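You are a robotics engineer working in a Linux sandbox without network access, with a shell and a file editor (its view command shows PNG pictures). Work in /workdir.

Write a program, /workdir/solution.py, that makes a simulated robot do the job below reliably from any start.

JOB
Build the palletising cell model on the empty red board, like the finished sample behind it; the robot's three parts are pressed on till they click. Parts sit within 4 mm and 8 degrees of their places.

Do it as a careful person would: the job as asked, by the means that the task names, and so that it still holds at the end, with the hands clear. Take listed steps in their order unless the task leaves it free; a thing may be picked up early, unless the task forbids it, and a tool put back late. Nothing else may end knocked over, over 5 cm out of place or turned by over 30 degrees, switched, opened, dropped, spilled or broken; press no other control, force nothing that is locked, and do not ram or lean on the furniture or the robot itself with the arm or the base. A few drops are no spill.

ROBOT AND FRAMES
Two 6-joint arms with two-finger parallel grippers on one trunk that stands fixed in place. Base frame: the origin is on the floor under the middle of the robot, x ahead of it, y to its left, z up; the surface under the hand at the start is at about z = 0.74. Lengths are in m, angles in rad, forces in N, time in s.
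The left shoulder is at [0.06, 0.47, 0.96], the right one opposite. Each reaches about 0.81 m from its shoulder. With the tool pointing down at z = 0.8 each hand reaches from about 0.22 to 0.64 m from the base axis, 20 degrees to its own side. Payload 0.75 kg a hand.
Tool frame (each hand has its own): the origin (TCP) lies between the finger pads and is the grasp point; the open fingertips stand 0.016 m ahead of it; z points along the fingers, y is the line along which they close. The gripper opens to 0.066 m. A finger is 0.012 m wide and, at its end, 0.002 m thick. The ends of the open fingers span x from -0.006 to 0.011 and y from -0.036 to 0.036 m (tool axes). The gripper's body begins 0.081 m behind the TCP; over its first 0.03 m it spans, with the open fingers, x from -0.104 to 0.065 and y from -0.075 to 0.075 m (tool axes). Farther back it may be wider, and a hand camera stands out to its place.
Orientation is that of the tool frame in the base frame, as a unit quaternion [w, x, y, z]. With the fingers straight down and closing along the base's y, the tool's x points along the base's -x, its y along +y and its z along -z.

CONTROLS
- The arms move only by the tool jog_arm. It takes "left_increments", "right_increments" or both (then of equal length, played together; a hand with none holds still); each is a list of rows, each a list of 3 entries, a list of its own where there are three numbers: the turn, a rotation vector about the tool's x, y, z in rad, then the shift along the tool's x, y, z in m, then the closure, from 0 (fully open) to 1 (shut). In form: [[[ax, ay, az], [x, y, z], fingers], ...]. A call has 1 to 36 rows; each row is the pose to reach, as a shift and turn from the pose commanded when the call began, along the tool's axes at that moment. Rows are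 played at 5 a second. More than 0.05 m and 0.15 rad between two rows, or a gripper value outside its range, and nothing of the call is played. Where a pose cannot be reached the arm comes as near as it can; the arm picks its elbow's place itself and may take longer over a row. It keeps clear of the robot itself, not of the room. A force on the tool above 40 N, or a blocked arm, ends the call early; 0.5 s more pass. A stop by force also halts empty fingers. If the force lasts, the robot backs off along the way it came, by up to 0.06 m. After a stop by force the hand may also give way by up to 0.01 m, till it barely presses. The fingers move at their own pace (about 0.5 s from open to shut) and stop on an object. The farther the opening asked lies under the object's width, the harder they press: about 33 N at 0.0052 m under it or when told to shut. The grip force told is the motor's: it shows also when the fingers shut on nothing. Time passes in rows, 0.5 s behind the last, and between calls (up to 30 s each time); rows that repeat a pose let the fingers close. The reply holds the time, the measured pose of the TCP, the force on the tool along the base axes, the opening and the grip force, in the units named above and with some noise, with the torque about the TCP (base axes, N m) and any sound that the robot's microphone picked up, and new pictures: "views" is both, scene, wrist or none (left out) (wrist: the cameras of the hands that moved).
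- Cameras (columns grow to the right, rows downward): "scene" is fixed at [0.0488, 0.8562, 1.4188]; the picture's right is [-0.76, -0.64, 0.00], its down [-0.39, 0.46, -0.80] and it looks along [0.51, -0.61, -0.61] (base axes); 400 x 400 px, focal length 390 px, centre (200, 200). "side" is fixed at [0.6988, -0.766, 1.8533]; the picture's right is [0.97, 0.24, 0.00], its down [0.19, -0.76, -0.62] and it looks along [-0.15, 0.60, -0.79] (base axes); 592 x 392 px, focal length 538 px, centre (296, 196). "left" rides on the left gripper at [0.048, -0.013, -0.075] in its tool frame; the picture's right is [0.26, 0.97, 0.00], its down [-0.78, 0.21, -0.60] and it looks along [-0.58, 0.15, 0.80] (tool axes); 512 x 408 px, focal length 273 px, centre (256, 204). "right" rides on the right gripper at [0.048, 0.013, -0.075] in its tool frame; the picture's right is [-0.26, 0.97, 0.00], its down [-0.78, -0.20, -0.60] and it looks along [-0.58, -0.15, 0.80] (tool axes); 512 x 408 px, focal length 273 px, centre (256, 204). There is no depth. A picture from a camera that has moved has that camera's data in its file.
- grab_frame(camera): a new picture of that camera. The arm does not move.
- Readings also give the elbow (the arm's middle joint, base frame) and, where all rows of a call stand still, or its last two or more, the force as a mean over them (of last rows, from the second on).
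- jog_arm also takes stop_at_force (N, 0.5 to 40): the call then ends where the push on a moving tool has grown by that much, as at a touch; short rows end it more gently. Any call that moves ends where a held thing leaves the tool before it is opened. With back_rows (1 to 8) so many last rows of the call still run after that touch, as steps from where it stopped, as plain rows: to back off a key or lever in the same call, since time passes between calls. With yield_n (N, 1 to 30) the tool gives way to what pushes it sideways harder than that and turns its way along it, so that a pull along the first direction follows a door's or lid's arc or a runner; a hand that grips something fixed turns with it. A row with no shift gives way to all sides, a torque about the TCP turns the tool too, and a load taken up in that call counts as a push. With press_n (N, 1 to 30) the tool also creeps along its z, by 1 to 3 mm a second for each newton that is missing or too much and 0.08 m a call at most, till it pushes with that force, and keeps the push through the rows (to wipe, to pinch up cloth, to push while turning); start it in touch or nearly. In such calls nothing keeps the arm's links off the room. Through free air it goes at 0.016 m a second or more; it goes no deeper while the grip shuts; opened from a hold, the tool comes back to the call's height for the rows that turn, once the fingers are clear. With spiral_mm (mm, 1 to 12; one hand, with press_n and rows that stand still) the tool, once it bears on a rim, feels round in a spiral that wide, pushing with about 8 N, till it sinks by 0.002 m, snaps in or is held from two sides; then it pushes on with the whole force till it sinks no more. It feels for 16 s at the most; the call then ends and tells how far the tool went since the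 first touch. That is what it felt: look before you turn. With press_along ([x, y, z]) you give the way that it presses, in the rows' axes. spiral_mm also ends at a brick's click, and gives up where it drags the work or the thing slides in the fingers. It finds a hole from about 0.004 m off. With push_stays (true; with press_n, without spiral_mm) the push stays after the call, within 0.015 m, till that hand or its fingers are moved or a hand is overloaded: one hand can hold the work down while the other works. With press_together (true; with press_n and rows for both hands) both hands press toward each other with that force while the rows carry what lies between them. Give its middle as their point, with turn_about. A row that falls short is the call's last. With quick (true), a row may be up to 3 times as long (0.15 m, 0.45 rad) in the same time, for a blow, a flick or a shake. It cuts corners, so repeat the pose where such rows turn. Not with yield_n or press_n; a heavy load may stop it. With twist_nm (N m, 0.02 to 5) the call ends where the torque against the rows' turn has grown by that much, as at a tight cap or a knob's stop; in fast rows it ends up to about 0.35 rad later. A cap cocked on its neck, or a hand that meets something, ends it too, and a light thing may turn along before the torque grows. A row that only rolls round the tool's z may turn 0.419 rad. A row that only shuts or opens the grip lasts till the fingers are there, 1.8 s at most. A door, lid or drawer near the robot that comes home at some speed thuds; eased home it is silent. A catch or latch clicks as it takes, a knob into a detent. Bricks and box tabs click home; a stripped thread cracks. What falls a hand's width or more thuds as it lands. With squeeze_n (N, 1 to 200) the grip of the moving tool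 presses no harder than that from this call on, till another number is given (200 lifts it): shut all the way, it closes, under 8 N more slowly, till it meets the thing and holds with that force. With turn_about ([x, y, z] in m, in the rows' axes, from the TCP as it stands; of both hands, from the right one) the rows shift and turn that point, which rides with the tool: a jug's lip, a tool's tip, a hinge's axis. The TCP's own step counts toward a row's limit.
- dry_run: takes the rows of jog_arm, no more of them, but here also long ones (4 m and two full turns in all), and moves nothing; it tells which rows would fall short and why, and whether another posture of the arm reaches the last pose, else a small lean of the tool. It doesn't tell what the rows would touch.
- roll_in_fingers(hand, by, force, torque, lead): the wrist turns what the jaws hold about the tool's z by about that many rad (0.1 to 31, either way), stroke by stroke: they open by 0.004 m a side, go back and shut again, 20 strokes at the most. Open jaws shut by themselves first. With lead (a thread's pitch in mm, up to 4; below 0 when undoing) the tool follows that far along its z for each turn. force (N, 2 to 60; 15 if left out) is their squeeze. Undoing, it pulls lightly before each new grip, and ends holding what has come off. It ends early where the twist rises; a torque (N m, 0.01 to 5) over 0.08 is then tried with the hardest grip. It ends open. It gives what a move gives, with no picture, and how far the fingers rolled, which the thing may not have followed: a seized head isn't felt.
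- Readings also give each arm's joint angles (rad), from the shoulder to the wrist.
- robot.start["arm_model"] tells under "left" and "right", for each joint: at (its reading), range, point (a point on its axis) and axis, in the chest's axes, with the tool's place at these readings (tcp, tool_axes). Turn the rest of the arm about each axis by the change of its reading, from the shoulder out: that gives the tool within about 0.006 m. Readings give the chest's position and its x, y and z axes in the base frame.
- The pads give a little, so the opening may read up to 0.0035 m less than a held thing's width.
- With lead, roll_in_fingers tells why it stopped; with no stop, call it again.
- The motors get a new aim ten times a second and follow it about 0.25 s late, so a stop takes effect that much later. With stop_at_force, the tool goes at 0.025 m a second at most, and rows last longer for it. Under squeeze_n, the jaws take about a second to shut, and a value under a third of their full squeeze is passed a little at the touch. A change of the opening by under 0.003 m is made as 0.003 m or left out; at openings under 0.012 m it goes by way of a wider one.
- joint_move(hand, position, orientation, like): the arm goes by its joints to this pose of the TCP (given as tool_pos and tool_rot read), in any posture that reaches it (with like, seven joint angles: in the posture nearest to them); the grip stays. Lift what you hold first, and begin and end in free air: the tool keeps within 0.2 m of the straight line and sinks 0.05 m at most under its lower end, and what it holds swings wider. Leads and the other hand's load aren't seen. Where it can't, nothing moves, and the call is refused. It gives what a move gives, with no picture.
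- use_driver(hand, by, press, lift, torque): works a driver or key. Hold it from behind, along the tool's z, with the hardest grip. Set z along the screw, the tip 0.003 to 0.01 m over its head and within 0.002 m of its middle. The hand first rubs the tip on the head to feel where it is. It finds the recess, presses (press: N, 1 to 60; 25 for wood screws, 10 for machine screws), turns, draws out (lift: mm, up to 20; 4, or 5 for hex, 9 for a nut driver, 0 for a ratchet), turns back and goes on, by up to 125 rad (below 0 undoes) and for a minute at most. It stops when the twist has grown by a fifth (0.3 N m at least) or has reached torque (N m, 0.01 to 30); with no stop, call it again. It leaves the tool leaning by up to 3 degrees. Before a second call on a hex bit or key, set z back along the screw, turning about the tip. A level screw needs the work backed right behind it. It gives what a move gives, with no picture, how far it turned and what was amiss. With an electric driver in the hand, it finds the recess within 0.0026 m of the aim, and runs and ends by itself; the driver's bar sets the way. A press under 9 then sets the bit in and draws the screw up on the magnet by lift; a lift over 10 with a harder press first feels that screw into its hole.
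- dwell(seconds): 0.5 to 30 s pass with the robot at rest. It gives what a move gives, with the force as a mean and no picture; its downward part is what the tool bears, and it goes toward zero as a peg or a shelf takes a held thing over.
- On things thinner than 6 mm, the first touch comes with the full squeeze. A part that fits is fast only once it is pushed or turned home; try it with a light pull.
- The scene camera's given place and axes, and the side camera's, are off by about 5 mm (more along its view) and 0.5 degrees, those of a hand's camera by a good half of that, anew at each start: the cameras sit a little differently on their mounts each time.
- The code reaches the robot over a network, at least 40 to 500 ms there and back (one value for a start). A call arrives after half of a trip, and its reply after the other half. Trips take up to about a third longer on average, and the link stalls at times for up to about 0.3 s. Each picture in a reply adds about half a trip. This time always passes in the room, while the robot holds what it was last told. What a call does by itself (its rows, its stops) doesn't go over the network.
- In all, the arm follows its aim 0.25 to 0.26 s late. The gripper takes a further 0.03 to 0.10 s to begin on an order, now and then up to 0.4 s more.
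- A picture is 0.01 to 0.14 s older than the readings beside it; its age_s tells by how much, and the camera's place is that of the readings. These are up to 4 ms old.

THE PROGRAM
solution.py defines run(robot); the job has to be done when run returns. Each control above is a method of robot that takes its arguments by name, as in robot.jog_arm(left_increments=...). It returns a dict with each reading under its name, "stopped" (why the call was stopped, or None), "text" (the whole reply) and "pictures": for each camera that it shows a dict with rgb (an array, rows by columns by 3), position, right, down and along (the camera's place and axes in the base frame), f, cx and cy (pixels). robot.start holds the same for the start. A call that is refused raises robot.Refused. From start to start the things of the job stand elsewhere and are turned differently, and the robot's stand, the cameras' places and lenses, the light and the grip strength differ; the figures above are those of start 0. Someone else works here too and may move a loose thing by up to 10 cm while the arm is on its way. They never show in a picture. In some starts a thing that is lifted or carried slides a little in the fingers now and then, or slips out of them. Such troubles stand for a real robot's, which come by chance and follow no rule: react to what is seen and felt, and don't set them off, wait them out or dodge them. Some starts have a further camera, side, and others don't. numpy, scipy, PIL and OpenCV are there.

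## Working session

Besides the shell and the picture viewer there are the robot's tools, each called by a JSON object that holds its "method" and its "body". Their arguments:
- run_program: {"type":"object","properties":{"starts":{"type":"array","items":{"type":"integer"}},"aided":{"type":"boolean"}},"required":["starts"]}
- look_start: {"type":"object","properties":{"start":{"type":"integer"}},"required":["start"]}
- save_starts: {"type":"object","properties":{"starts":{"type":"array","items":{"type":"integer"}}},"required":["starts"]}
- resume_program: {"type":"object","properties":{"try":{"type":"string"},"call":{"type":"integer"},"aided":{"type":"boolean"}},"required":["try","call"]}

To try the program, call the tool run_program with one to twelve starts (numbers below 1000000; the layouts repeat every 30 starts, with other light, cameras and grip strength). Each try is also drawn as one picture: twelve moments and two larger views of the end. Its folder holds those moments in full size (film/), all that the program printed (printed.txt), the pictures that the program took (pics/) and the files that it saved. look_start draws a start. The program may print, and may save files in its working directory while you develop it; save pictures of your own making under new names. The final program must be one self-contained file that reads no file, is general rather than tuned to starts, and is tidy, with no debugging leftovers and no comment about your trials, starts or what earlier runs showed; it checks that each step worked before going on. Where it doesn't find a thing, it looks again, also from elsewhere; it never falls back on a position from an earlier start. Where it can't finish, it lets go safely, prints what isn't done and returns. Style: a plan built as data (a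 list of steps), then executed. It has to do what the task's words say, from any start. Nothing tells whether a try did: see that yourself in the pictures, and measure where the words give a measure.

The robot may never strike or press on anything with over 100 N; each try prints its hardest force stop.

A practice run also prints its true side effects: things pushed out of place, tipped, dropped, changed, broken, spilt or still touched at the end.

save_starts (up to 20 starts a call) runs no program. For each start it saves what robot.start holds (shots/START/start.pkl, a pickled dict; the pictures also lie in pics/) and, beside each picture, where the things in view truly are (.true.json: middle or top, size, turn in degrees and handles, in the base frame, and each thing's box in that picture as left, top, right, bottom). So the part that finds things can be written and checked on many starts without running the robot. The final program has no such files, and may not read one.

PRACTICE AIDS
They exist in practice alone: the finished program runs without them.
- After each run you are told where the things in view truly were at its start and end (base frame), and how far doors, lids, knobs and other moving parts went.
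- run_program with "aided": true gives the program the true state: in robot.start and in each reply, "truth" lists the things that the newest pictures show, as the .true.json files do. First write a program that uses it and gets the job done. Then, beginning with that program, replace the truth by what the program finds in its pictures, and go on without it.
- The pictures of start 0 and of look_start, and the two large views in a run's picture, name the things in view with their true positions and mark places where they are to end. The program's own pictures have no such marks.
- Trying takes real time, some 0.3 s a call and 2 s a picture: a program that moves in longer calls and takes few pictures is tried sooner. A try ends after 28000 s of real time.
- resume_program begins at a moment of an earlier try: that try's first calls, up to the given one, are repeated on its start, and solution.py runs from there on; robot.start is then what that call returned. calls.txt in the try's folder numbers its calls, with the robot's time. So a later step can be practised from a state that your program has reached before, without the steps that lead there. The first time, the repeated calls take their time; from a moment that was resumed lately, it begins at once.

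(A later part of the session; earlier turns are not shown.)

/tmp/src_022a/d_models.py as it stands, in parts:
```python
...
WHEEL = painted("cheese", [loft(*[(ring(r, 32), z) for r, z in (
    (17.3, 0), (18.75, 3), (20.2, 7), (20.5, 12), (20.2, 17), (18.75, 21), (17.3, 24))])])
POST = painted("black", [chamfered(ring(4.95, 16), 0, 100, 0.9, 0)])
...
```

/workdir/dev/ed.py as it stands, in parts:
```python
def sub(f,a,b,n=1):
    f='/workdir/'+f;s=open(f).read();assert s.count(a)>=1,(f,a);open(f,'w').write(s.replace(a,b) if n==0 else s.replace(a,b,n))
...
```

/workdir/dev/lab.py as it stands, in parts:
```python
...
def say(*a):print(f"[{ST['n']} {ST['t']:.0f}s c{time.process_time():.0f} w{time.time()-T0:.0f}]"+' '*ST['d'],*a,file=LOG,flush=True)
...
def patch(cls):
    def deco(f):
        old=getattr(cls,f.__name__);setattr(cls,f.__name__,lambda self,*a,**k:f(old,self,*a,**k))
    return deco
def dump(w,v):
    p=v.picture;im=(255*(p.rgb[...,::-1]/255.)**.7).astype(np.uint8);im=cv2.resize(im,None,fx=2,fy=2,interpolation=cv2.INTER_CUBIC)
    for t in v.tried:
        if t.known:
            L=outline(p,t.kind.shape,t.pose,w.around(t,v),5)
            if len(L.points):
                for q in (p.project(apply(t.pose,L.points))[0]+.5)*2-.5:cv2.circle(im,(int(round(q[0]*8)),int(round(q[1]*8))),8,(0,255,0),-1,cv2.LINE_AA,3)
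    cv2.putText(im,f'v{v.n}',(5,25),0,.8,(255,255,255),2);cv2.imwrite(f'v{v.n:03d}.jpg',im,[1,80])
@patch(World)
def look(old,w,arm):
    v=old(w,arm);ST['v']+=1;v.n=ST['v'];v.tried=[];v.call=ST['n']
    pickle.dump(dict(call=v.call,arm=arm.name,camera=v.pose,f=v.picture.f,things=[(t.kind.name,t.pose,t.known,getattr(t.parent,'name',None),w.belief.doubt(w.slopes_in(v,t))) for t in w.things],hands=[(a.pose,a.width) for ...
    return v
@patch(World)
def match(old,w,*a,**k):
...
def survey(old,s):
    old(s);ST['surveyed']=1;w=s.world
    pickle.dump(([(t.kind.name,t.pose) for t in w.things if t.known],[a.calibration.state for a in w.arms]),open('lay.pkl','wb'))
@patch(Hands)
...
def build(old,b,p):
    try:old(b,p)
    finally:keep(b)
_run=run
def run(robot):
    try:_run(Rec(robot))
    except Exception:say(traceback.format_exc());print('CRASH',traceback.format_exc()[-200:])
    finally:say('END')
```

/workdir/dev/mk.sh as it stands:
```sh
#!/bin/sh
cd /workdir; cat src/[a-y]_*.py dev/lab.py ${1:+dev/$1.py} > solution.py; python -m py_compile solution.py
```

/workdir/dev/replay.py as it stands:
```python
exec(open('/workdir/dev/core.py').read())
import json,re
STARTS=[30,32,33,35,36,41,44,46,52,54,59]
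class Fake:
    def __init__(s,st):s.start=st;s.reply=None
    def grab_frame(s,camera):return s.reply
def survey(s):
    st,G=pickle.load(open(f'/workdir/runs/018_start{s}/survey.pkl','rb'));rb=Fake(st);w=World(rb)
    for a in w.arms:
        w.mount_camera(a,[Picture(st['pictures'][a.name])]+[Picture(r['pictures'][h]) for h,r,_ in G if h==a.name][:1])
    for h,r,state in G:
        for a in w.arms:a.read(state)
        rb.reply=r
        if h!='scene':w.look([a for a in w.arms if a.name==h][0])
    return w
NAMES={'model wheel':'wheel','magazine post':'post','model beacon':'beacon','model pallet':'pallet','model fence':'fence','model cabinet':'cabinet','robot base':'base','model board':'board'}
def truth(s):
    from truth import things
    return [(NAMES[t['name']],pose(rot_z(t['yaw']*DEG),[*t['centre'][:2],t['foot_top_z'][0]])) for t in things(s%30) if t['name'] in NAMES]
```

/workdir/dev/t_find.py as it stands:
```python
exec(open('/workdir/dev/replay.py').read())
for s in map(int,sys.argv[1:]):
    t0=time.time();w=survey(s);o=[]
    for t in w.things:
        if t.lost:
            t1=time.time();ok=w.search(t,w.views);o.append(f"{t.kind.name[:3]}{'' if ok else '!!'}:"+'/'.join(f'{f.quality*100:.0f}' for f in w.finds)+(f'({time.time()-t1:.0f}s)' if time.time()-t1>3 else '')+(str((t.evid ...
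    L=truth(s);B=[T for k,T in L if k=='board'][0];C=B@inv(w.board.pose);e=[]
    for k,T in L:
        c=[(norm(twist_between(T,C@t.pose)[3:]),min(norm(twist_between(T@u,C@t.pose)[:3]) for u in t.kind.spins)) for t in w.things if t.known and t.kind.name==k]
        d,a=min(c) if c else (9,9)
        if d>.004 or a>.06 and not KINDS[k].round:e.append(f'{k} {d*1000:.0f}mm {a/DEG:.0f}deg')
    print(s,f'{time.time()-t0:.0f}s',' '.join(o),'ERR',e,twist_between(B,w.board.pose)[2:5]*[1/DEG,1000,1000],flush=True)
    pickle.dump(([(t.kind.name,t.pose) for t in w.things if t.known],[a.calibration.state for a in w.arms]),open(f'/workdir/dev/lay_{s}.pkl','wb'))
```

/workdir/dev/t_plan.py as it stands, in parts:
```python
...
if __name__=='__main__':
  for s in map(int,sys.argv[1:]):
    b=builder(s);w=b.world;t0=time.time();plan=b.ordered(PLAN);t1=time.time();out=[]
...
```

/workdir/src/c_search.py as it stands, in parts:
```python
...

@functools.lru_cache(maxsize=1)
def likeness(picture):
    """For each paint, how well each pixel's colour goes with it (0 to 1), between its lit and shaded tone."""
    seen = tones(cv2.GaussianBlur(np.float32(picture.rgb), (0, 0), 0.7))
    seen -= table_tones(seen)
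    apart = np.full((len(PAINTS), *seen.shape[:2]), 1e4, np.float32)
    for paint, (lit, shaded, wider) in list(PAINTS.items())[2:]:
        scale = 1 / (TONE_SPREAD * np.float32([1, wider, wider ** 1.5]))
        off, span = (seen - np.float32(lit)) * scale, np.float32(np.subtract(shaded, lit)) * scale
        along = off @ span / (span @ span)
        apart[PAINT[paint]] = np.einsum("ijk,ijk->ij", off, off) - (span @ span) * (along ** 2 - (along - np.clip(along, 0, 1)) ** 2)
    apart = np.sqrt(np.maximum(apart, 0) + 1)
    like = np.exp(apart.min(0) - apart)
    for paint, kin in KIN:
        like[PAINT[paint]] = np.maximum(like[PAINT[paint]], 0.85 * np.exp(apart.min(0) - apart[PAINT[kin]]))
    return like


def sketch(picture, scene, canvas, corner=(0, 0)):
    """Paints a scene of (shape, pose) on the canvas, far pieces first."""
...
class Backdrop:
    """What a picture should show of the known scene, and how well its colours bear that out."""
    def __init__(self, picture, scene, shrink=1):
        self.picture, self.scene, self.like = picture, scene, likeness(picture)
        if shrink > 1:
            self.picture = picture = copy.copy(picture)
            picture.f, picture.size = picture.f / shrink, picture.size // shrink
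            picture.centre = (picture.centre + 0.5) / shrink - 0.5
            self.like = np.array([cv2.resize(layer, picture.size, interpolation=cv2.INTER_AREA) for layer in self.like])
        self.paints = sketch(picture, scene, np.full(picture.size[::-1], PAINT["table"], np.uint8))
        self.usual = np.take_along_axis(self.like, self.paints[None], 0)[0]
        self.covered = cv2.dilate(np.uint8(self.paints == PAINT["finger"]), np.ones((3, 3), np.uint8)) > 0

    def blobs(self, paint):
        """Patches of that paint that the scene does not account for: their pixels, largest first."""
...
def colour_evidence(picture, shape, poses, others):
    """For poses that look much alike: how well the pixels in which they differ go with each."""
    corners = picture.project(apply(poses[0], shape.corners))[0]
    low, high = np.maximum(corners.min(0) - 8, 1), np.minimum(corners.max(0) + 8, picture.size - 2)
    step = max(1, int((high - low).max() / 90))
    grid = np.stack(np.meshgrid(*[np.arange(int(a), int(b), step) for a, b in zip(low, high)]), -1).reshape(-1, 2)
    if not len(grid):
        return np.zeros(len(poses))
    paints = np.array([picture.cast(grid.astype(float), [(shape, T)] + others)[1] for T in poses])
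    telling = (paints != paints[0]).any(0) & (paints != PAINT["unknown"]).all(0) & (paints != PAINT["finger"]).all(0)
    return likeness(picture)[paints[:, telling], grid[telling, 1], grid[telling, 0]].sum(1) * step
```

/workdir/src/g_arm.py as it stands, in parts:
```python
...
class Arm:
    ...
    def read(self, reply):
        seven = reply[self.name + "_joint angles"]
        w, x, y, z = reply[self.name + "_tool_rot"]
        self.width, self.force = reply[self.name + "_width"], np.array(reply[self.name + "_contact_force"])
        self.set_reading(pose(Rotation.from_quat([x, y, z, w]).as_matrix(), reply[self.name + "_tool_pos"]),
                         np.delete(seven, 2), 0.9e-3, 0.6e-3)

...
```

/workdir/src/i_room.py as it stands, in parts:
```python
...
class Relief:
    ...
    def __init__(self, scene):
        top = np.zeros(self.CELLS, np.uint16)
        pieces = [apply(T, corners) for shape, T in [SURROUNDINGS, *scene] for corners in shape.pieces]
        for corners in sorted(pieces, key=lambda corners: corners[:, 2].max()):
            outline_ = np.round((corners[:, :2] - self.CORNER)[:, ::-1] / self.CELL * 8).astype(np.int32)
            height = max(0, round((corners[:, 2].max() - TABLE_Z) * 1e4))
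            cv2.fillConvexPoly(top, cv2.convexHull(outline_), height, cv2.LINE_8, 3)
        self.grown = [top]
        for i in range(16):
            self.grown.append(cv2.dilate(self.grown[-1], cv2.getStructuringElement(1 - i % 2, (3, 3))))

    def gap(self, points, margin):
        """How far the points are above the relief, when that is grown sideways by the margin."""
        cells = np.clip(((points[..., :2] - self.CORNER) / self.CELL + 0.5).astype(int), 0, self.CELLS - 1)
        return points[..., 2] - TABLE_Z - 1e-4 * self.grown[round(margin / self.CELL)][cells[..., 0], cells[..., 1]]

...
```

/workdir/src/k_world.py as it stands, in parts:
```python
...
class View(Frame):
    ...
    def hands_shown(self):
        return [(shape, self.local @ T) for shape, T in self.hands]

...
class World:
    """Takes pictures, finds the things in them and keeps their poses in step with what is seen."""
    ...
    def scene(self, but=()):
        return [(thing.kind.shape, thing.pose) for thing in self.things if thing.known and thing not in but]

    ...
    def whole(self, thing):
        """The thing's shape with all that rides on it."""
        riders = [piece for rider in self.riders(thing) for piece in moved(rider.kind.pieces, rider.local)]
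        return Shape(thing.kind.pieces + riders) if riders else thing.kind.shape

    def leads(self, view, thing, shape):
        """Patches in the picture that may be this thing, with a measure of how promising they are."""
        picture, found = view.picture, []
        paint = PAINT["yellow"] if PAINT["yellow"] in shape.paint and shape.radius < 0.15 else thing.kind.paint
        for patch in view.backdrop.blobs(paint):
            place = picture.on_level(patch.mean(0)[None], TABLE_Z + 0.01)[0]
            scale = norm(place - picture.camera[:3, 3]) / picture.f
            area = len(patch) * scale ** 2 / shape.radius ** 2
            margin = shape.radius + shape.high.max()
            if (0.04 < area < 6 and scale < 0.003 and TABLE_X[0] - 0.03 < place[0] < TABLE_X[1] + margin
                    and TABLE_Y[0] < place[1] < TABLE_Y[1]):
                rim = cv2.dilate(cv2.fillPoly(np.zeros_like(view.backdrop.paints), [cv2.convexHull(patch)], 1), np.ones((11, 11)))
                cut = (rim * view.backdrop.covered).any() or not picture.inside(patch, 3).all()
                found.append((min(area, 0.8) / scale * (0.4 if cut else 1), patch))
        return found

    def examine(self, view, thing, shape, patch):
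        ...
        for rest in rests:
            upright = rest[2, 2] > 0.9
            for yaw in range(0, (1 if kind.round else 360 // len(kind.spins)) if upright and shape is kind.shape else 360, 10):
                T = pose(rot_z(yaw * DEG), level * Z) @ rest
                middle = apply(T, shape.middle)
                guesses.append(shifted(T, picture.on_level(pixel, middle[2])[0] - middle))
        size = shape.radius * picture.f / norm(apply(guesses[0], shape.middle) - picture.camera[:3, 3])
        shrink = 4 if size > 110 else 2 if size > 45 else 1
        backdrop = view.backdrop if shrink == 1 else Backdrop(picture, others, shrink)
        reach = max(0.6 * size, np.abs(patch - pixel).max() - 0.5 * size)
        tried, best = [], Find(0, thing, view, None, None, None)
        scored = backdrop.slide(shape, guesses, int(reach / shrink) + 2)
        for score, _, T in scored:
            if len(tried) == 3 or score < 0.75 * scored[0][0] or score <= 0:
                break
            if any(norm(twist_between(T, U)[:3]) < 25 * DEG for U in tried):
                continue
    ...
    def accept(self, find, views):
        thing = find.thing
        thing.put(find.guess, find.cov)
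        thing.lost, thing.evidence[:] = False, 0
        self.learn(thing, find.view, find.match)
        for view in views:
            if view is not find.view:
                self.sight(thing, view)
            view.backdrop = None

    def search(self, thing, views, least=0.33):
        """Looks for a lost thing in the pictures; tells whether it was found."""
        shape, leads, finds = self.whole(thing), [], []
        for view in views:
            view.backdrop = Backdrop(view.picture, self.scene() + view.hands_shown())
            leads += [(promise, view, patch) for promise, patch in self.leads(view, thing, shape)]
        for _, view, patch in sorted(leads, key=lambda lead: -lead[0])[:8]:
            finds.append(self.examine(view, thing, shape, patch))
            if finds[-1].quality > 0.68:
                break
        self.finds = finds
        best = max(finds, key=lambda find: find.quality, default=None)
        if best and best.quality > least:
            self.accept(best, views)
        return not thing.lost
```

```bash
cd /workdir; export OMP_NUM_THREADS=1 OPENBLAS_NUM_THREADS=1; python - <<'E'
exec(open('/workdir/dev/ed.py').read())
sub('src/d_models.py','''    (17.3, 0), (18.75, 3), (20.2, 7), (20.5, 12), (20.2, 17), (18.75, 21), (17.3, 24))])])''','''    (17.5, 0), (19, 3.1), (20.45, 7.2), (20.75, 12.3), (20.45, 17.4), (19, 21.5), (17.5, 24.6))])])''')
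sub('src/i_room.py','''        self.grown = [top]
        for i in range(16):
            self.grown.append(cv2.dilate(self.grown[-1], cv2.getStructuringElement(1 - i % 2, (3, 3))))

''','''        self.layers = {0: top}

    def grown(self, cells):
        if cells not in self.layers:
            first = max(n for n in self.layers if n < cells)
            layer = self.layers[first]
            for n in range(first, cells):
                layer = cv2.dilate(layer, cv2.getStructuringElement(cv2.MORPH_RECT if n % 2 else cv2.MORPH_CROSS, (3, 3)))
            self.layers[cells] = layer
        return self.layers[cells]

''')
sub('src/i_room.py','self.grown[round(margin / self.CELL)][','self.grown(round(margin / self.CELL))[')
sub('src/c_search.py','''@functools.lru_cache(maxsize=1)
def likeness(picture):
    """For each paint, how well each pixel's colour goes with it (0 to 1), between its lit and shaded tone."""''','''@functools.lru_cache(maxsize=8)
def likeness(picture):
    """For each paint, how well each pixel's colour goes with it (0 to 255), between its lit and shaded tone."""''')
sub('src/c_search.py','''    return like


def sketch''','''    return np.uint8(255 * like + 0.5)


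def sketch''')
sub('src/c_search.py','''        self.paints = sketch(picture, scene, np.full''','''        self.like = self.like / np.float32(255)
        self.paints = sketch(picture, scene, np.full''')
sub('src/c_search.py','grid[telling, 0]].sum(1) * step','grid[telling, 0]].sum(1) * step / 255')
sub('src/k_world.py','''        picture, found = view.picture, []
''','''        picture, found = view.picture, []
        backdrop = Backdrop(picture, self.scene() + view.hands_shown())
''')
sub('src/k_world.py','for patch in view.backdrop.blobs(paint)','for patch in backdrop.blobs(paint)')
sub('src/k_world.py','np.zeros_like(view.backdrop.paints)','np.zeros_like(backdrop.paints)')
sub('src/k_world.py','(rim * view.backdrop.covered)','(rim * backdrop.covered)')
sub('src/k_world.py','backdrop = view.backdrop if shrink == 1 else Backdrop(picture, others, shrink)','backdrop = Backdrop(picture, others, shrink)')
sub('src/k_world.py','''            view.backdrop = None
''','')
sub('src/k_world.py','''        shape, leads, finds = self.whole(thing), [], []
        for view in views:
            view.backdrop = Backdrop(view.picture, self.scene() + view.hands_shown())
            leads += [(promise, view, patch) for promise, patch in self.leads(view, thing, shape)]
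''','''        shape, finds = self.whole(thing), []
        leads = [(promise, view, patch) for view in views for promise, patch in self.leads(view, thing, shape)]
''')
sub('src/k_world.py','''        self.finds = finds
''','')
sub('dev/lab.py','''@patch(World)
def search(old,w,t,vs,*a,**k):
    r=old''','''@patch(World)
def examine(old,w,*a):
    f=old(w,*a);w.finds.append(f);return f
@patch(World)
def search(old,w,t,vs,*a,**k):
    w.finds=[];r=old''')
sub('dev/lab.py','''    finally:say('END')''','''    finally:
        import resource;say('END',resource.getrusage(0).ru_maxrss//1024,'MB')''')
sub('dev/t_find.py','for s in map','''_e=World.examine
def ex(w,*a):
    f=_e(w,*a);w.finds.append(f);return f
World.examine=ex
for s in map''')
sub('dev/t_find.py','t1=time.time();ok','w.finds=[];t1=time.time();ok')
sub('dev/t_find.py',"    pickle.dump(([(t.kind","    if 0:pickle.dump(([(t.kind")
E
/usr/bin/time -f '%M KB' python dev/t_find.py 32 59 ; cat dev/t_plan.py
```

```text
exec(open('/workdir/dev/core.py').read())
def builder(s):
    L,cal=pickle.load(open(f'/workdir/dev/lay_{s}.pkl','rb'))
    class Fake:start=pickle.load(open('/workdir/shots/0/start.pkl','rb'))
    b=Builder(Fake);w=b.world;L=list(L)
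    for a,c in zip(w.arms,cal):a.calibration.state=c.copy()
    for t in w.things:
        i=next((i for i,(n,T) in enumerate(L) if n==t.kind.name),None)
        if i is not None:t.put(L.pop(i)[1],ON_THE_LEVEL);t.lost=False
    return b
def desc(T,h):
    t=T@h.tool;return f"{h.arm.name[0]}{math.degrees(math.acos(min(1,-t[2,2]))):.0f}{'v' if t[2,0]<-.1 else ''}"
def short(n):return ''.join(x[:2] for x in n.split())
if __name__=='__main__':
  for s in map(int,sys.argv[1:]):
    b=builder(s);w=b.world;t0=time.time();plan=b.ordered(PLAN);t1=time.time();out=[]
    while (c:=b.next_pick(plan)):
        st,t,r=c;how='P' if isinstance(r.then,Pass) else '' if r.then.final else 'T'
        out.append(f'{short(st.name)}'+(f':{how}{r.cost:.1f}' if how or r.cost>3 else ''));t.put(b.seat(st),IN_SOCKET,w.board);b.placed[st.name]=t
    for st in plan:
        if st.name not in b.placed:
            ro=b.router(st);out.append(f'!!{st.name}(picks {[len(b.router(st,[t]).picks(t.pose,True)) for t in b.stock(st) if t.known]} fin {len(ro.finishes(ro.all_holds))})')
    print(s,' '.join(out),f'{t1-t0:.0f}+{time.time()-t1:.0f}s',flush=True)bash: /usr/bin/time: No such file or directory
```

```bash
cd /workdir; export OMP_NUM_THREADS=1 OPENBLAS_NUM_THREADS=1; python dev/t_find.py 32 59 ; sh dev/mk.sh; rm -rf runs/022_*/pics runs/02[01]_*/pics 2>/dev/null
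```

```text
32 16s boa:62/61/57/63/33/13/22/7(4s) sam:41/0/44/18/24/45(3s) fen:64/62/62/64/64/60/55/38 rod:12/69 whe:47/55/55/66/50/65/56/61 whe:45/55/59/63/54/58/29/65 whe:55/58/55/57/51/55/59/61 whe:58/54/57/54/60/49/42/31 whe:56/59 for!!:20/0/14/0/0/0/0/11 upp:18/24/86 cab:65/0/83[-60] pal:86 bas:65/0/74[-36 -41 -36] ERR [] [-0.24 -2.77 -7.43]
59 17s boa:63/56/56/55/12/31/30/4(4s) sam:38/13/44/26/28/43(4s) fen:57/66/44/35/60/61/60/0 rod:7/65/61/0/6/0/63/11 whe:33/51/66/52/57/42/53/41 whe:49/51/50/37/55/52/56/23 whe:51/49/39/53/22/55 whe:51/41/53/23 whe:38 for:19/69 upp:10/78 cab:90[-32] pal:83 bas:72[-41 -64 -58] ERR ['cabinet 2mm 179deg'] [ 0.94 -1.56  7.94]
```

{"method": "run_program", "body": {"starts": [61,64,67,68,69,70,72,73,75,77,78]}}

```text
start 61: the program ran to its end; ended at 2932 s after 1189 calls; force stops 3, the hardest at 40 N; side effects: none; picture: runs/023_start61/film.png
truly, at the start (base frame, m): model board middle [0.469, 0.01, 0.755], turned -89.0 degrees; magazine post middle [0.583, 0.397, 0.798], turned -93.0 degrees; model fence middle [0.61, -0.227, 0.789], turned -23.0 degrees; magazine post middle [0.58, 0.349, 0.798], turned -93.0 degrees; model fence middle [0.59, -0.273, 0.789], turned -23.0 degrees; magazine post middle [0.578, 0.302, 0.798], turned -93.0 degrees; model fence middle [0.571, -0.319, 0.789], turned -23.0 degrees; model beacon middle [0.575, 0.254, 0.798], turned -93.0 degrees; model pallet middle [0.415, -0.288, 0.748], turned -100.0 degrees; model cabinet middle [0.438, 0.286, 0.783], turned 165.0 degrees; model wheel middle [0.487, 0.358, 0.752], turned 147.0 degrees; model wheel middle [0.337, 0.304, 0.752], turned -97.0 degrees; model wheel middle [0.712, 0.37, 0.752], turned 139.0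 degrees; model wheel middle [0.302, 0.08, 0.752], turned 15.0 degrees; model wheel middle [0.368, 0.442, 0.752], turned 100.0 degrees; robot base middle [0.287, -0.253, 0.763], turned 136.0 degrees
truly, at the end (base frame, m): model board middle [0.428, 0.029, 0.755], turned -92.0 degrees; magazine post middle [0.414, 0.145, 0.806], turned -148.0 degrees; model fence middle [0.521, 0.067, 0.797], turned 88.0 degrees; magazine post middle [0.371, 0.12, 0.806], turned -126.0 degrees; model fence middle [0.518, -0.032, 0.797], turned 88.0 degrees; magazine post middle [0.374, 0.17, 0.806], turned -126.0 degrees; model fence middle [0.445, -0.126, 0.797], turned -2.0 degrees; model beacon middle [0.513, -0.112, 0.806], turned 144.0 degrees; model pallet middle [0.39, -0.068, 0.764], turned 88.0 degrees; model cabinet middle [0.34, 0.065, 0.781], turned -6.0 degrees; model wheel middle [0.37, 0.146, 0.83], turned -175.0 degrees; model wheel middle [0.408, -0.073, 0.784], turned 152.0 degrees; model wheel middle [0.351, -0.252, 0.752], turned 145.0 degrees; model wheel middle [0.383, 0.143, 0.806], turned -33.0 degrees; model wheel middle [0.385, 0.143, 0.782], turned 60.0 degrees; robot base middle [0.393, 0.042, 0.78], turned -92.0 degrees
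magazine wheel 1: the wheel has moved
cabinet: stopped in row 13 (left hand): the force on the tool passed its limit at 40 N (the readings are from after the stop); the commanded pose is now the measured one
cabinet: the cabinet does not show where the hand should hold it
cabinet: stopped in row 8 (left hand): the force on the tool passed its limit at 40 N (the readings are from after the stop); the commanded pose is now the measured one
cabinet: stopped in row 9 (left hand): the force on the tool passed its limit at 40 N (the readings are from after the stop); the commanded pose is now the measured one
cabinet: there is nothing between the fingers
cabinet: the cabinet is not where it was
cabinet: the cabinet does not show where the hand should hold it
cabinet: the cabinet does not show where the hand should hold it
cabinet: the cabinet does not show where the hand should hold it
cabinet: the cabinet does not show where the hand should hold it
cabinet: there is nothing between the fingers
pallet wheel 1: it does not sit right any more
pallet wheel 2: it does not sit right any more
Not done: pallet wheel 1, pallet wheel 2, cabinet

start 64: the program ran to its end; ended at 4008 s after 1286 calls; force stops 35, the hardest at 60 N; side effects: model wheel on the floor; picture: runs/023_start64/film.png
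truly, at the start (base frame, m): model board middle [0.444, 0.076, 0.755], turned -15.0 degrees; magazine post middle [0.565, 0.437, 0.798], turned -90.0 degrees; model fence middle [0.601, -0.205, 0.789], turned -12.0 degrees; magazine post middle [0.565, 0.389, 0.798], turned -90.0 degrees; model fence middle [0.59, -0.254, 0.789], turned -12.0 degrees; magazine post middle [0.565, 0.341, 0.798], turned -90.0 degrees; model fence middle [0.58, -0.303, 0.789], turned -12.0 degrees; model beacon middle [0.565, 0.293, 0.798], turned -90.0 degrees; model pallet middle [0.447, -0.155, 0.748], turned 74.0 degrees; model cabinet middle [0.46, 0.33, 0.783], turned 54.0 degrees; model wheel middle [0.471, 0.434, 0.752], turned 167.0 degrees; model wheel middle [0.654, 0.396, 0.752], turned 51.0 degrees; model wheel middle [0.347, 0.414, 0.752], turned -101.0 degrees; model wheel middle [0.357, 0.527, 0.752], turned -137.0 degrees; model wheel middle [0.368, 0.296, 0.752], turned 113.0 degrees; robot base middle [0.565, -0.429, 0.763], turned -162.0 degrees
truly, at the end (base frame, m): 
ne
beacon: stopped in row 7 (right hand): the force on the tool passed its limit at 40 N (the readings are from after the stop); the commanded pose is now the measured one
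beacon: stopped in row 9 (right hand): the force on the tool passed its limit at 40 N (the readings are from after the stop); the commanded pose is now the measured one
beacon: stopped in row 35 (right hand): the force on the tool passed its limit at 40 N (the readings are from after the stop); the commanded pose is now the measured one
beacon: stopped in row 17 (right hand): the force on the tool passed its limit at 40 N (the readings are from after the stop); the commanded pose is now the measured one
beacon: stopped in row 33 (right hand): the force on the tool passed its limit at 40 N (the readings are from after the stop); the commanded pose is now the measured one
beacon: stopped in row 27 (right hand): the force on the tool passed its limit at 48 N (the readings are from after the stop); the commanded pose is now the measured one
beacon: stopped in row 36 (right hand): the force on the tool passed its limit at 40 N (the readings are from after the stop); the commanded pose is now the measured one
cabinet: something is in the fingers' way
cabinet: the fingers did not close on the cabinet as they should
cabinet: the cabinet has moved
cabinet: the fingers did not close on the cabinet as they should
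cabinet: something is in the fingers' way
cabinet: stopped in row 15 (right hand): the force on the tool passed its limit at 45 N (the readings are from after the stop); the commanded pose is now the measured one
cabinet: stopped in row 7 (right hand): the force on the tool passed its limit at 40 N (the readings are from after the stop) (hand on the other arm); the commanded pose is now the measured one
cabinet: stopped in row 6 (right hand): the arm was blocked (hand on the other arm); the commanded pose is now the measured one
cabinet: something is in the fingers' way
fence 1: stopped in row 36 (right hand): the force on the tool passed its limit at 40 N (the readings are from after the stop); the commanded pose is now the measured one
fence 1: the fence is not where it was
post 1: it does not sit right any more
stopped in row 11 (right hand): the force on the tool passed its limit at 50 N (the readings are from after the stop); the commanded pose is now the measured one
Not done: post 1, pallet, pallet wheel 1, pallet wheel 2, base, beacon, fence 1, fence 2, fence 3, upper arm, forearm

start 67: the program ran to its end; ended at 2210 s after 944 calls; force stops 0; side effects: none; picture: runs/023_start67/film.png
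truly, at the start (base frame, m): model board middle [0.472, -0.049, 0.755], turned -86.0 degrees; magazine post middle [0.552, 0.331, 0.798], turned -89.0 degrees; model fence middle [0.539, -0.307, 0.789], turned -2.0 degrees; magazine post middle [0.553, 0.283, 0.798], turned -89.0 degrees; model fence middle [0.538, -0.357, 0.789], turned -2.0 degrees; magazine post middle [0.554, 0.235, 0.798], turned -89.0 degrees; model fence middle [0.536, -0.407, 0.789], turned -2.0 degrees; model beacon middle [0.554, 0.187, 0.798], turned -89.0 degrees; model pallet middle [0.319, -0.315, 0.748], turned -102.0 degrees; model cabinet middle [0.634, 0.2, 0.783], turned 165.0 degrees; model wheel middle [0.472, 0.2, 0.752], turned 113.0 degrees; model wheel middle [0.434, 0.286, 0.752], turned -5.0 degrees; model wheel middle [0.456, 0.363, 0.752], turned -178.0 degrees; model wheel middle [0.444, 0.46, 0.752], turned 64.0 degrees; model wheel middle [0.332, 0.262, 0.752], turned 129.0 degrees; robot base middle [0.33, -0.496, 0.763], turned 168.0 degrees
truly, at the end (base frame, m): model board middle [0.472, -0.048, 0.755], turned -86.0 degrees; magazine post middle [0.405, -0.001, 0.761], turned 98.0 degrees; model fence middle [0.568, -0.099, 0.797], turned 94.0 degrees; magazine post middle [0.446, 0.065, 0.806], turned 105.0 degrees; model fence middle [0.505, -0.201, 0.797], turned 4.0 degrees; magazine post middle [0.403, 0.086, 0.806], turned -119.0 degrees; model fence middle [0.561, -0.002, 0.797], turned -86.0 degrees; model beacon middle [0.572, -0.179, 0.806], turned -131.0 degrees; model pallet middle [0.444, -0.148, 0.764], turned -86.0 degrees; model cabinet middle [0.534, 0.084, 0.799], turned 94.0 degrees; model wheel middle [0.469, -0.147, 0.784], turned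 -23.0 degrees; model wheel middle [0.418, 0.064, 0.782], turned 53.0 degrees; model wheel middle [0.405, 0.267, 0.752], turned 175.0 degrees; model wheel middle [0.436, 0.028, 0.768], turned 37.0 degrees; model wheel middle [0.42, -0.15, 0.784], turned 68.0 degrees; robot base middle [0.436, -0.039, 0.78], turned -86.0 degrees
post 1: there is nothing between the fingers
post 1: the post has moved
post 2: the post is not where it was
pallet wheel 1: the wheel has moved
post 3: stopped in row 5 (left hand): the held thing left the tool; the commanded pose is now the measured one
post 3: there is nothing between the fingers
post 3: there is no room to take the post that way
Not done: post 3, forearm

start 68: the program ran to its end; ended at 2864 s after 1364 calls; force stops 0; side effects: none; picture: runs/023_start68/film.png
truly, at the start (base frame, m): model board middle [0.436, 0.075, 0.755], turned -88.0 degrees; magazine post middle [0.574, 0.457, 0.798], turned -89.0 degrees; model fence middle [0.599, -0.216, 0.789], turned 20.0 degrees; magazine post middle [0.575, 0.409, 0.798], turned -89.0 degrees; model fence middle [0.617, -0.263, 0.789], turned 20.0 degrees; magazine post middle [0.576, 0.361, 0.798], turned -89.0 degrees; model fence middle [0.634, -0.31, 0.789], turned 20.0 degrees; model beacon middle [0.577, 0.313, 0.798], turned -89.0 degrees; model pallet middle [0.473, -0.243, 0.748], turned -118.0 degrees; model cabinet middle [0.439, 0.332, 0.783], turned 72.0 degrees; model wheel middle [0.316, 0.382, 0.752], turned 101.0 degrees; model wheel middle [0.703, 0.328, 0.752], turned 157.0 degrees; model wheel middle [0.315, 0.302, 0.752], turned -92.0 degrees; model wheel middle [0.615, 0.149, 0.752], turned 86.0 degrees; model wheel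 middle [0.339, 0.469, 0.752], turned 118.0 degrees; robot base middle [0.543, -0.451, 0.763], turned 27.0 degrees
truly, at the end (base frame, m): model board middle [0.436, 0.075, 0.755], turned -88.0 degrees; magazine post middle [0.375, 0.165, 0.806], turned -119.0 degrees; model fence middle [0.53, 0.02, 0.797], turned 91.0 degrees; magazine post middle [0.373, 0.212, 0.806], turned -135.0 degrees; model fence middle [0.462, -0.078, 0.797], turned 2.0 degrees; magazine post middle [0.415, 0.19, 0.806], turned -110.0 degrees; model fence middle [0.527, 0.117, 0.797], turned 91.0 degrees; model beacon middle [0.53, -0.061, 0.806], turned 135.0 degrees; model pallet middle [0.403, -0.024, 0.764], turned 92.0 degrees; model cabinet middle [0.504, 0.205, 0.799], turned -88.0 degrees; model wheel middle [0.39, 0.193, 0.83], turned 38.0 degrees; model wheel middle [0.38, -0.024, 0.784], turned -153.0 degrees; model wheel middle [0.386, 0.19, 0.782], turned -99.0 degrees; model wheel middle [0.429, -0.022, 0.784], turned 81.0 degrees; model wheel middle [0.39, 0.193, 0.806], turned 78.0 degrees; robot base middle [0.462, 0.093, 0.779], turned 29.0 degrees
base: the base does not go in
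base: the base does not go in
base: the base does not go in
base: the base does not go in
base: the base does not go in
base: the base does not go in
Not done: base, upper arm, forearm

start 69: the program ran to its end; ended at 2262 s after 887 calls; force stops 0; side effects: none; picture: runs/023_start69/film.png
truly, at the start (base frame, m): model board middle [0.472, 0.155, 0.755], turned -89.0 degrees; magazine post middle [0.58, 0.511, 0.798], turned -68.0 degrees; model fence middle [0.602, -0.087, 0.789], turned 4.0 degrees; magazine post middle [0.597, 0.467, 0.798], turned -68.0 degrees; model fence middle [0.605, -0.137, 0.789], turned 4.0 degrees; magazine post middle [0.615, 0.422, 0.798], turned -68.0 degrees; model fence middle [0.608, -0.187, 0.789], turned 4.0 degrees; model beacon middle [0.632, 0.377, 0.798], turned -68.0 degrees; model pallet middle [0.47, -0.101, 0.748], turned -71.0 degrees; model cabinet middle [0.389, 0.653, 0.783], turned 124.0 degrees; model wheel middle [0.391, 0.436, 0.752], turned 169.0 degrees; model wheel middle [0.513, 0.64, 0.752], turned -92.0 degrees; model wheel middle [0.308, 0.407, 0.752], turned -9.0 degrees; model wheel middle [0.478, 0.41, 0.752], turned -135.0 degrees; model wheel middle [0.419, 0.507, 0.752], turned -33.0 degrees; robot base middle [0.501, -0.192, 0.763], turned 83.0 degrees
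truly, at the end (base frame, m): model board middle [0.472, 0.156, 0.755], turned -89.0 degrees; magazine post middle [0.452, 0.27, 0.806], turned -119.0 degrees; model fence middle [0.563, 0.198, 0.797], turned 91.0 degrees; magazine post middle [0.41, 0.293, 0.806], turned -134.0 degrees; model fence middle [0.565, 0.1, 0.797], turned 91.0 degrees; magazine post middle [0.411, 0.246, 0.806], turned 154.0 degrees; model fence middle [0.497, 0.002, 0.797], turned 1.0 degrees; model beacon middle [0.565, 0.02, 0.806], turned -164.0 degrees; model pallet middle [0.439, 0.057, 0.764], turned -89.0 degrees; model cabinet middle [0.541, 0.285, 0.799], turned -89.0 degrees; model wheel middle [0.425, 0.27, 0.782], turned 148.0 degrees; model wheel middle [0.425, 0.268, 0.806], turned -135.0 degrees; model wheel middle [0.464, 0.057, 0.784], turned -153.0 degrees; model wheel middle [0.414, 0.057, 0.784], turned -149.0 degrees; model wheel middle [0.427, 0.27, 0.83], turned -59.0 degrees; robot base middle [0.437, 0.167, 0.78], turned -89.0 degrees
magazine wheel 3: the wheel has moved
pallet: something is in the fingers' way
The model is built.

start 70: the program ran to its end; ended at 1700 s after 801 calls; force stops 0; side effects: none; picture: runs/023_start70/film.png
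truly, at the start (base frame, m): model board middle [0.49, 0.112, 0.755], turned -88.0 degrees; magazine post middle [0.572, 0.51, 0.798], turned -99.0 degrees; model fence middle [0.674, -0.148, 0.789], turned -15.0 degrees; magazine post middle [0.565, 0.463, 0.798], turned -99.0 degrees; model fence middle [0.661, -0.196, 0.789], turned -15.0 degrees; magazine post middle [0.557, 0.415, 0.798], turned -99.0 degrees; model fence middle [0.649, -0.245, 0.789], turned -15.0 degrees; model beacon middle [0.549, 0.368, 0.798], turned -99.0 degrees; model pallet middle [0.451, -0.146, 0.748], turned -115.0 degrees; model cabinet middle [0.437, 0.403, 0.783], turned -102.0 degrees; model wheel middle [0.321, 0.303, 0.752], turned 69.0 degrees; model wheel middle [0.338, 0.436, 0.752], turned 82.0 degrees; model wheel middle [0.666, 0.27, 0.752], turned 153.0 degrees; model wheel middle [0.326, 0.199, 0.752], turned -36.0 degrees; model wheel middle [0.658, 0.396, 0.752], turned 13.0 degrees; robot base middle [0.452, -0.263, 0.763], turned 113.0 degrees
truly, at the end (base frame, m): model board middle [0.49, 0.112, 0.755], turned -88.0 degrees; magazine post middle [0.469, 0.227, 0.806], turned -133.0 degrees; model fence middle [0.516, -0.041, 0.797], turned 1.0 degrees; magazine post middle [0.429, 0.202, 0.806], turned 152.0 degrees; model fence middle [0.581, 0.154, 0.797], turned 92.0 degrees; magazine post middle [0.428, 0.249, 0.806], turned -134.0 degrees; model fence middle [0.584, 0.056, 0.797], turned 92.0 degrees; model beacon middle [0.584, -0.024, 0.806], turned -45.0 degrees; model pallet middle [0.457, 0.013, 0.764], turned 92.0 degrees; model cabinet middle [0.558, 0.242, 0.799], turned 92.0 degrees; model wheel middle [0.441, 0.225, 0.806], turned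 54.0 degrees; model wheel middle [0.442, 0.225, 0.83], turned -95.0 degrees; model wheel middle [0.434, 0.012, 0.784], turned 152.0 degrees; model wheel middle [0.443, 0.225, 0.782], turned -23.0 degrees; model wheel middle [0.482, 0.014, 0.784], turned 6.0 degrees; robot base middle [0.455, 0.123, 0.78], turned -88.0 degrees
The model is built.

start 72: the program ran to its end; ended at 1864 s after 884 calls; force stops 0; side effects: none; picture: runs/023_start72/film.png
truly, at the start (base frame, m): model board middle [0.438, -0.015, 0.755], turned -85.0 degrees; magazine post middle [0.574, 0.35, 0.798], turned -88.0 degrees; model fence middle [0.584, -0.245, 0.789], turned 9.0 degrees; magazine post middle [0.575, 0.302, 0.798], turned -88.0 degrees; model fence middle [0.592, -0.295, 0.789], turned 9.0 degrees; magazine post middle [0.576, 0.254, 0.798], turned -88.0 degrees; model fence middle [0.6, -0.344, 0.789], turned 9.0 degrees; model beacon middle [0.578, 0.206, 0.798], turned -88.0 degrees; model pallet middle [0.441, -0.257, 0.748], turned -99.0 degrees; model cabinet middle [0.3, 0.217, 0.783], turned 112.0 degrees; model wheel middle [0.68, 0.303, 0.752], turned -72.0 degrees; model wheel middle [0.367, 0.31, 0.752], turned -135.0 degrees; model wheel middle [0.576, 0.465, 0.752], turned -28.0 degrees; model wheel middle [0.44, 0.215, 0.752], turned -108.0 degrees; model wheel middle [0.453, 0.431, 0.752], turned 10.0 degrees; robot base middle [0.401, -0.341, 0.763], turned -37.0 degrees
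truly, at the end (base frame, m): model board middle [0.438, -0.015, 0.755], turned -85.0 degrees; magazine post middle [0.411, 0.098, 0.806], turned -130.0 degrees; model fence middle [0.527, 0.032, 0.797], turned 95.0 degrees; magazine post middle [0.369, 0.118, 0.806], turned -128.0 degrees; model fence middle [0.535, -0.065, 0.797], turned 95.0 degrees; magazine post middle [0.373, 0.071, 0.806], turned -176.0 degrees; model fence middle [0.473, -0.167, 0.797], turned 5.0 degrees; model beacon middle [0.539, -0.145, 0.806], turned 94.0 degrees; model pallet middle [0.412, -0.116, 0.764], turned 95.0 degrees; model cabinet middle [0.5, 0.118, 0.799], turned -85.0 degrees; model wheel middle [0.387, -0.117, 0.784], turned -49.0 degrees; model wheel middle [0.386, 0.095, 0.83], turned -172.0 degrees; model wheel middle [0.436, -0.114, 0.784], turned -17.0 degrees; model wheel middle [0.385, 0.095, 0.806], turned -135.0 degrees; model wheel middle [0.385, 0.095, 0.782], turned -32.0 degrees; robot base middle [0.403, -0.006, 0.78], turned -85.0 degrees
magazine wheel 3: the wheel has moved
forearm: there is no room to take the forearm that way
The model is built.

start 73: the program ran to its end; ended at 2274 s after 914 calls; force stops 0; side effects: none; picture: runs/023_start73/film.png
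truly, at the start (base frame, m): model board middle [0.448, -0.036, 0.755], turned -178.0 degrees; magazine post middle [0.549, 0.323, 0.798], turned -94.0 degrees; model fence middle [0.512, -0.247, 0.789], turned 13.0 degrees; magazine post middle [0.546, 0.275, 0.798], turned -94.0 degrees; model fence middle [0.523, -0.296, 0.789], turned 13.0 degrees; magazine post middle [0.543, 0.227, 0.798], turned -94.0 degrees; model fence middle [0.534, -0.344, 0.789], turned 13.0 degrees; model beacon middle [0.54, 0.18, 0.798], turned -94.0 degrees; model pallet middle [0.324, -0.232, 0.748], turned 40.0 degrees; model cabinet middle [0.702, 0.272, 0.783], turned -83.0 degrees; model wheel middle [0.312, 0.236, 0.752], turned 66.0 degrees; model wheel middle [0.42, 0.275, 0.752], turned -55.0 degrees; model wheel middle [0.457, 0.446, 0.752], turned -130.0 degrees; model wheel middle [0.639, 0.169, 0.752], turned 149.0 degrees; model wheel middle [0.355, 0.147, 0.752], turned 64.0 degrees; robot base middle [0.535, -0.538, 0.763], turned -56.0 degrees
truly, at the end (base frame, m): model board middle [0.448, -0.036, 0.755], turned -178.0 degrees; magazine post middle [0.585, 0.027, 0.806], turned 1.0 degrees; model fence middle [0.294, -0.062, 0.797], turned 92.0 degrees; magazine post middle [0.562, -0.014, 0.806], turned -42.0 degrees; model fence middle [0.392, -0.129, 0.797], turned 2.0 degrees; magazine post middle [0.538, 0.026, 0.806], turned 160.0 degrees; model fence middle [0.491, -0.126, 0.797], turned 2.0 degrees; model beacon middle [0.313, -0.129, 0.806], turned -178.0 degrees; model pallet middle [0.349, -0.003, 0.764], turned 2.0 degrees; model cabinet middle [0.578, -0.104, 0.799], turned 2.0 degrees; model wheel middle [0.561, 0.012, 0.806], turned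 -107.0 degrees; model wheel middle [0.35, -0.027, 0.784], turned 19.0 degrees; model wheel middle [0.562, 0.014, 0.782], turned 29.0 degrees; model wheel middle [0.349, 0.021, 0.784], turned 27.0 degrees; model wheel middle [0.561, 0.013, 0.83], turned -134.0 degrees; robot base middle [0.459, 0.0, 0.78], turned -178.0 degrees
Not done: forearm

start 75: the program ran to its end; ended at 1800 s after 782 calls; force stops 0; side effects: none; picture: runs/023_start75/film.png
truly, at the start (base frame, m): model board middle [0.456, 0.029, 0.755], turned -90.0 degrees; magazine post middle [0.541, 0.427, 0.798], turned -88.0 degrees; model fence middle [0.656, -0.237, 0.789], turned -8.0 degrees; magazine post middle [0.543, 0.379, 0.798], turned -88.0 degrees; model fence middle [0.649, -0.286, 0.789], turned -8.0 degrees; magazine post middle [0.545, 0.331, 0.798], turned -88.0 degrees; model fence middle [0.642, -0.336, 0.789], turned -8.0 degrees; model beacon middle [0.547, 0.283, 0.798], turned -88.0 degrees; model pallet middle [0.496, -0.26, 0.748], turned -91.0 degrees; model cabinet middle [0.447, 0.473, 0.783], turned -105.0 degrees; model wheel middle [0.423, 0.315, 0.752], turned -70.0 degrees; model wheel middle [0.358, 0.44, 0.752], turned 75.0 degrees; model wheel middle [0.621, 0.144, 0.752], turned 152.0 degrees; model wheel middle [0.304, 0.295, 0.752], turned 113.0 degrees; model wheel middle [0.611, 0.38, 0.752], turned -81.0 degrees; robot base middle [0.547, -0.461, 0.763], turned 46.0 degrees
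truly, at the end (base frame, m): model board middle [0.456, 0.029, 0.755], turned -90.0 degrees; magazine post middle [0.438, 0.144, 0.806], turned -136.0 degrees; model fence middle [0.547, 0.069, 0.797], turned 90.0 degrees; magazine post middle [0.397, 0.168, 0.806], turned -136.0 degrees; model fence middle [0.547, -0.029, 0.797], turned 90.0 degrees; magazine post middle [0.397, 0.121, 0.806], turned -31.0 degrees; model fence middle [0.477, -0.125, 0.797], turned 0.0 degrees; model beacon middle [0.545, -0.109, 0.806], turned -12.0 degrees; model pallet middle [0.42, -0.068, 0.764], turned 90.0 degrees; model cabinet middle [0.528, 0.157, 0.799], turned -91.0 degrees; model wheel middle [0.411, 0.143, 0.782], turned -63.0 degrees; model wheel middle [0.411, 0.144, 0.83], turned 133.0 degrees; model wheel middle [0.396, -0.069, 0.784], turned 142.0 degrees; model wheel middle [0.411, 0.145, 0.806], turned 98.0 degrees; model wheel middle [0.444, -0.068, 0.784], turned -71.0 degrees; robot base middle [0.421, 0.042, 0.78], turned -90.0 degrees
The model is built.

start 77: the program ran to its end; ended at 2006 s after 891 calls; force stops 0; side effects: none; picture: runs/023_start77/film.png
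truly, at the start (base frame, m): model board middle [0.453, 0.04, 0.755], turned -90.0 degrees; magazine post middle [0.691, 0.42, 0.798], turned -114.0 degrees; model fence middle [0.537, -0.184, 0.789], turned -4.0 degrees; magazine post middle [0.672, 0.376, 0.798], turned -114.0 degrees; model fence middle [0.533, -0.234, 0.789], turned -4.0 degrees; magazine post middle [0.653, 0.332, 0.798], turned -114.0 degrees; model fence middle [0.53, -0.284, 0.789], turned -4.0 degrees; model beacon middle [0.633, 0.288, 0.798], turned -114.0 degrees; model pallet middle [0.406, -0.242, 0.748], turned 90.0 degrees; model cabinet middle [0.606, 0.126, 0.783], turned -83.0 degrees; model wheel middle [0.287, 0.244, 0.752], turned 177.0 degrees; model wheel middle [0.531, 0.295, 0.752], turned 40.0 degrees; model wheel middle [0.282, 0.106, 0.752], turned 127.0 degrees; model wheel middle [0.294, 0.377, 0.752], turned 76.0 degrees; model wheel middle [0.428, 0.493, 0.752], turned -87.0 degrees; robot base middle [0.432, -0.425, 0.763], turned -62.0 degrees
truly, at the end (base frame, m): model board middle [0.453, 0.04, 0.755], turned -90.0 degrees; magazine post middle [0.395, 0.131, 0.806], turned -29.0 degrees; model fence middle [0.545, 0.079, 0.797], turned 90.0 degrees; magazine post middle [0.395, 0.179, 0.806], turned 75.0 degrees; model fence middle [0.545, -0.018, 0.797], turned 90.0 degrees; magazine post middle [0.435, 0.155, 0.806], turned 59.0 degrees; model fence middle [0.475, -0.114, 0.797], turned 0.0 degrees; model beacon middle [0.542, -0.098, 0.806], turned -91.0 degrees; model pallet middle [0.418, -0.058, 0.764], turned -90.0 degrees; model cabinet middle [0.525, 0.168, 0.799], turned 90.0 degrees; model wheel middle [0.442, -0.059, 0.784], turned -82.0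 degrees; model wheel middle [0.406, 0.155, 0.806], turned 33.0 degrees; model wheel middle [0.394, -0.058, 0.784], turned -32.0 degrees; model wheel middle [0.407, 0.155, 0.83], turned 49.0 degrees; model wheel middle [0.408, 0.157, 0.782], turned -136.0 degrees; robot base middle [0.418, 0.052, 0.78], turned -90.0 degrees
post 3: something is in the fingers' way
upper arm: the upper arm has moved
The model is built.

start 78: the program ran to its end; ended at 2292 s after 1040 calls; force stops 0; side effects: none; picture: runs/023_start78/film.png
truly, at the start (base frame, m): model board middle [0.523, 0.185, 0.755], turned -86.0 degrees; magazine post middle [0.658, 0.59, 0.798], turned -58.0 degrees; model fence middle [0.59, -0.069, 0.789], turned -3.0 degrees; magazine post middle [0.683, 0.549, 0.798], turned -58.0 degrees; model fence middle [0.588, -0.119, 0.789], turned -3.0 degrees; magazine post middle [0.708, 0.508, 0.798], turned -58.0 degrees; model fence middle [0.585, -0.169, 0.789], turned -3.0 degrees; model beacon middle [0.733, 0.467, 0.798], turned -58.0 degrees; model pallet middle [0.452, -0.046, 0.748], turned -94.0 degrees; model cabinet middle [0.554, 0.416, 0.783], turned 146.0 degrees; model wheel middle [0.36, 0.614, 0.752], turned -126.0 degrees; model wheel middle [0.4, 0.441, 0.752], turned 45.0 degrees; model wheel middle [0.339, 0.129, 0.752], turned -172.0 degrees; model wheel middle [0.43, 0.552, 0.752], turned 160.0 degrees; model wheel middle [0.341, 0.31, 0.752], turned 121.0 degrees; robot base middle [0.477, -0.275, 0.763], turned 89.0 degrees
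truly, at the end (base frame, m): model board middle [0.523, 0.185, 0.755], turned -86.0 degrees; magazine post middle [0.497, 0.298, 0.806], turned 49.0 degrees; model fence middle [0.612, 0.232, 0.797], turned 94.0 degrees; magazine post middle [0.457, 0.272, 0.806], turned -130.0 degrees; model fence middle [0.619, 0.134, 0.797], turned 94.0 degrees; magazine post middle [0.454, 0.318, 0.806], turned 154.0 degrees; model fence middle [0.556, 0.033, 0.797], turned 4.0 degrees; model beacon middle [0.623, 0.054, 0.806], turned -55.0 degrees; model pallet middle [0.495, 0.084, 0.764], turned -86.0 degrees; model cabinet middle [0.585, 0.318, 0.799], turned -86.0 degrees; model wheel middle [0.518, 0.086, 0.784], turned -41.0 degrees; model wheel middle [0.473, 0.295, 0.83], turned 13.0 degrees; model wheel middle [0.47, 0.294, 0.806], turned -157.0 degrees; model wheel middle [0.469, 0.296, 0.782], turned 125.0 degrees; model wheel middle [0.471, 0.082, 0.784], turned 176.0 degrees; robot base middle [0.487, 0.194, 0.78], turned -86.0 degrees
post 2: there is nothing between the fingers
post 2: the post is not where it was
post 3: there is no room to take the post that way
The model is built.
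```

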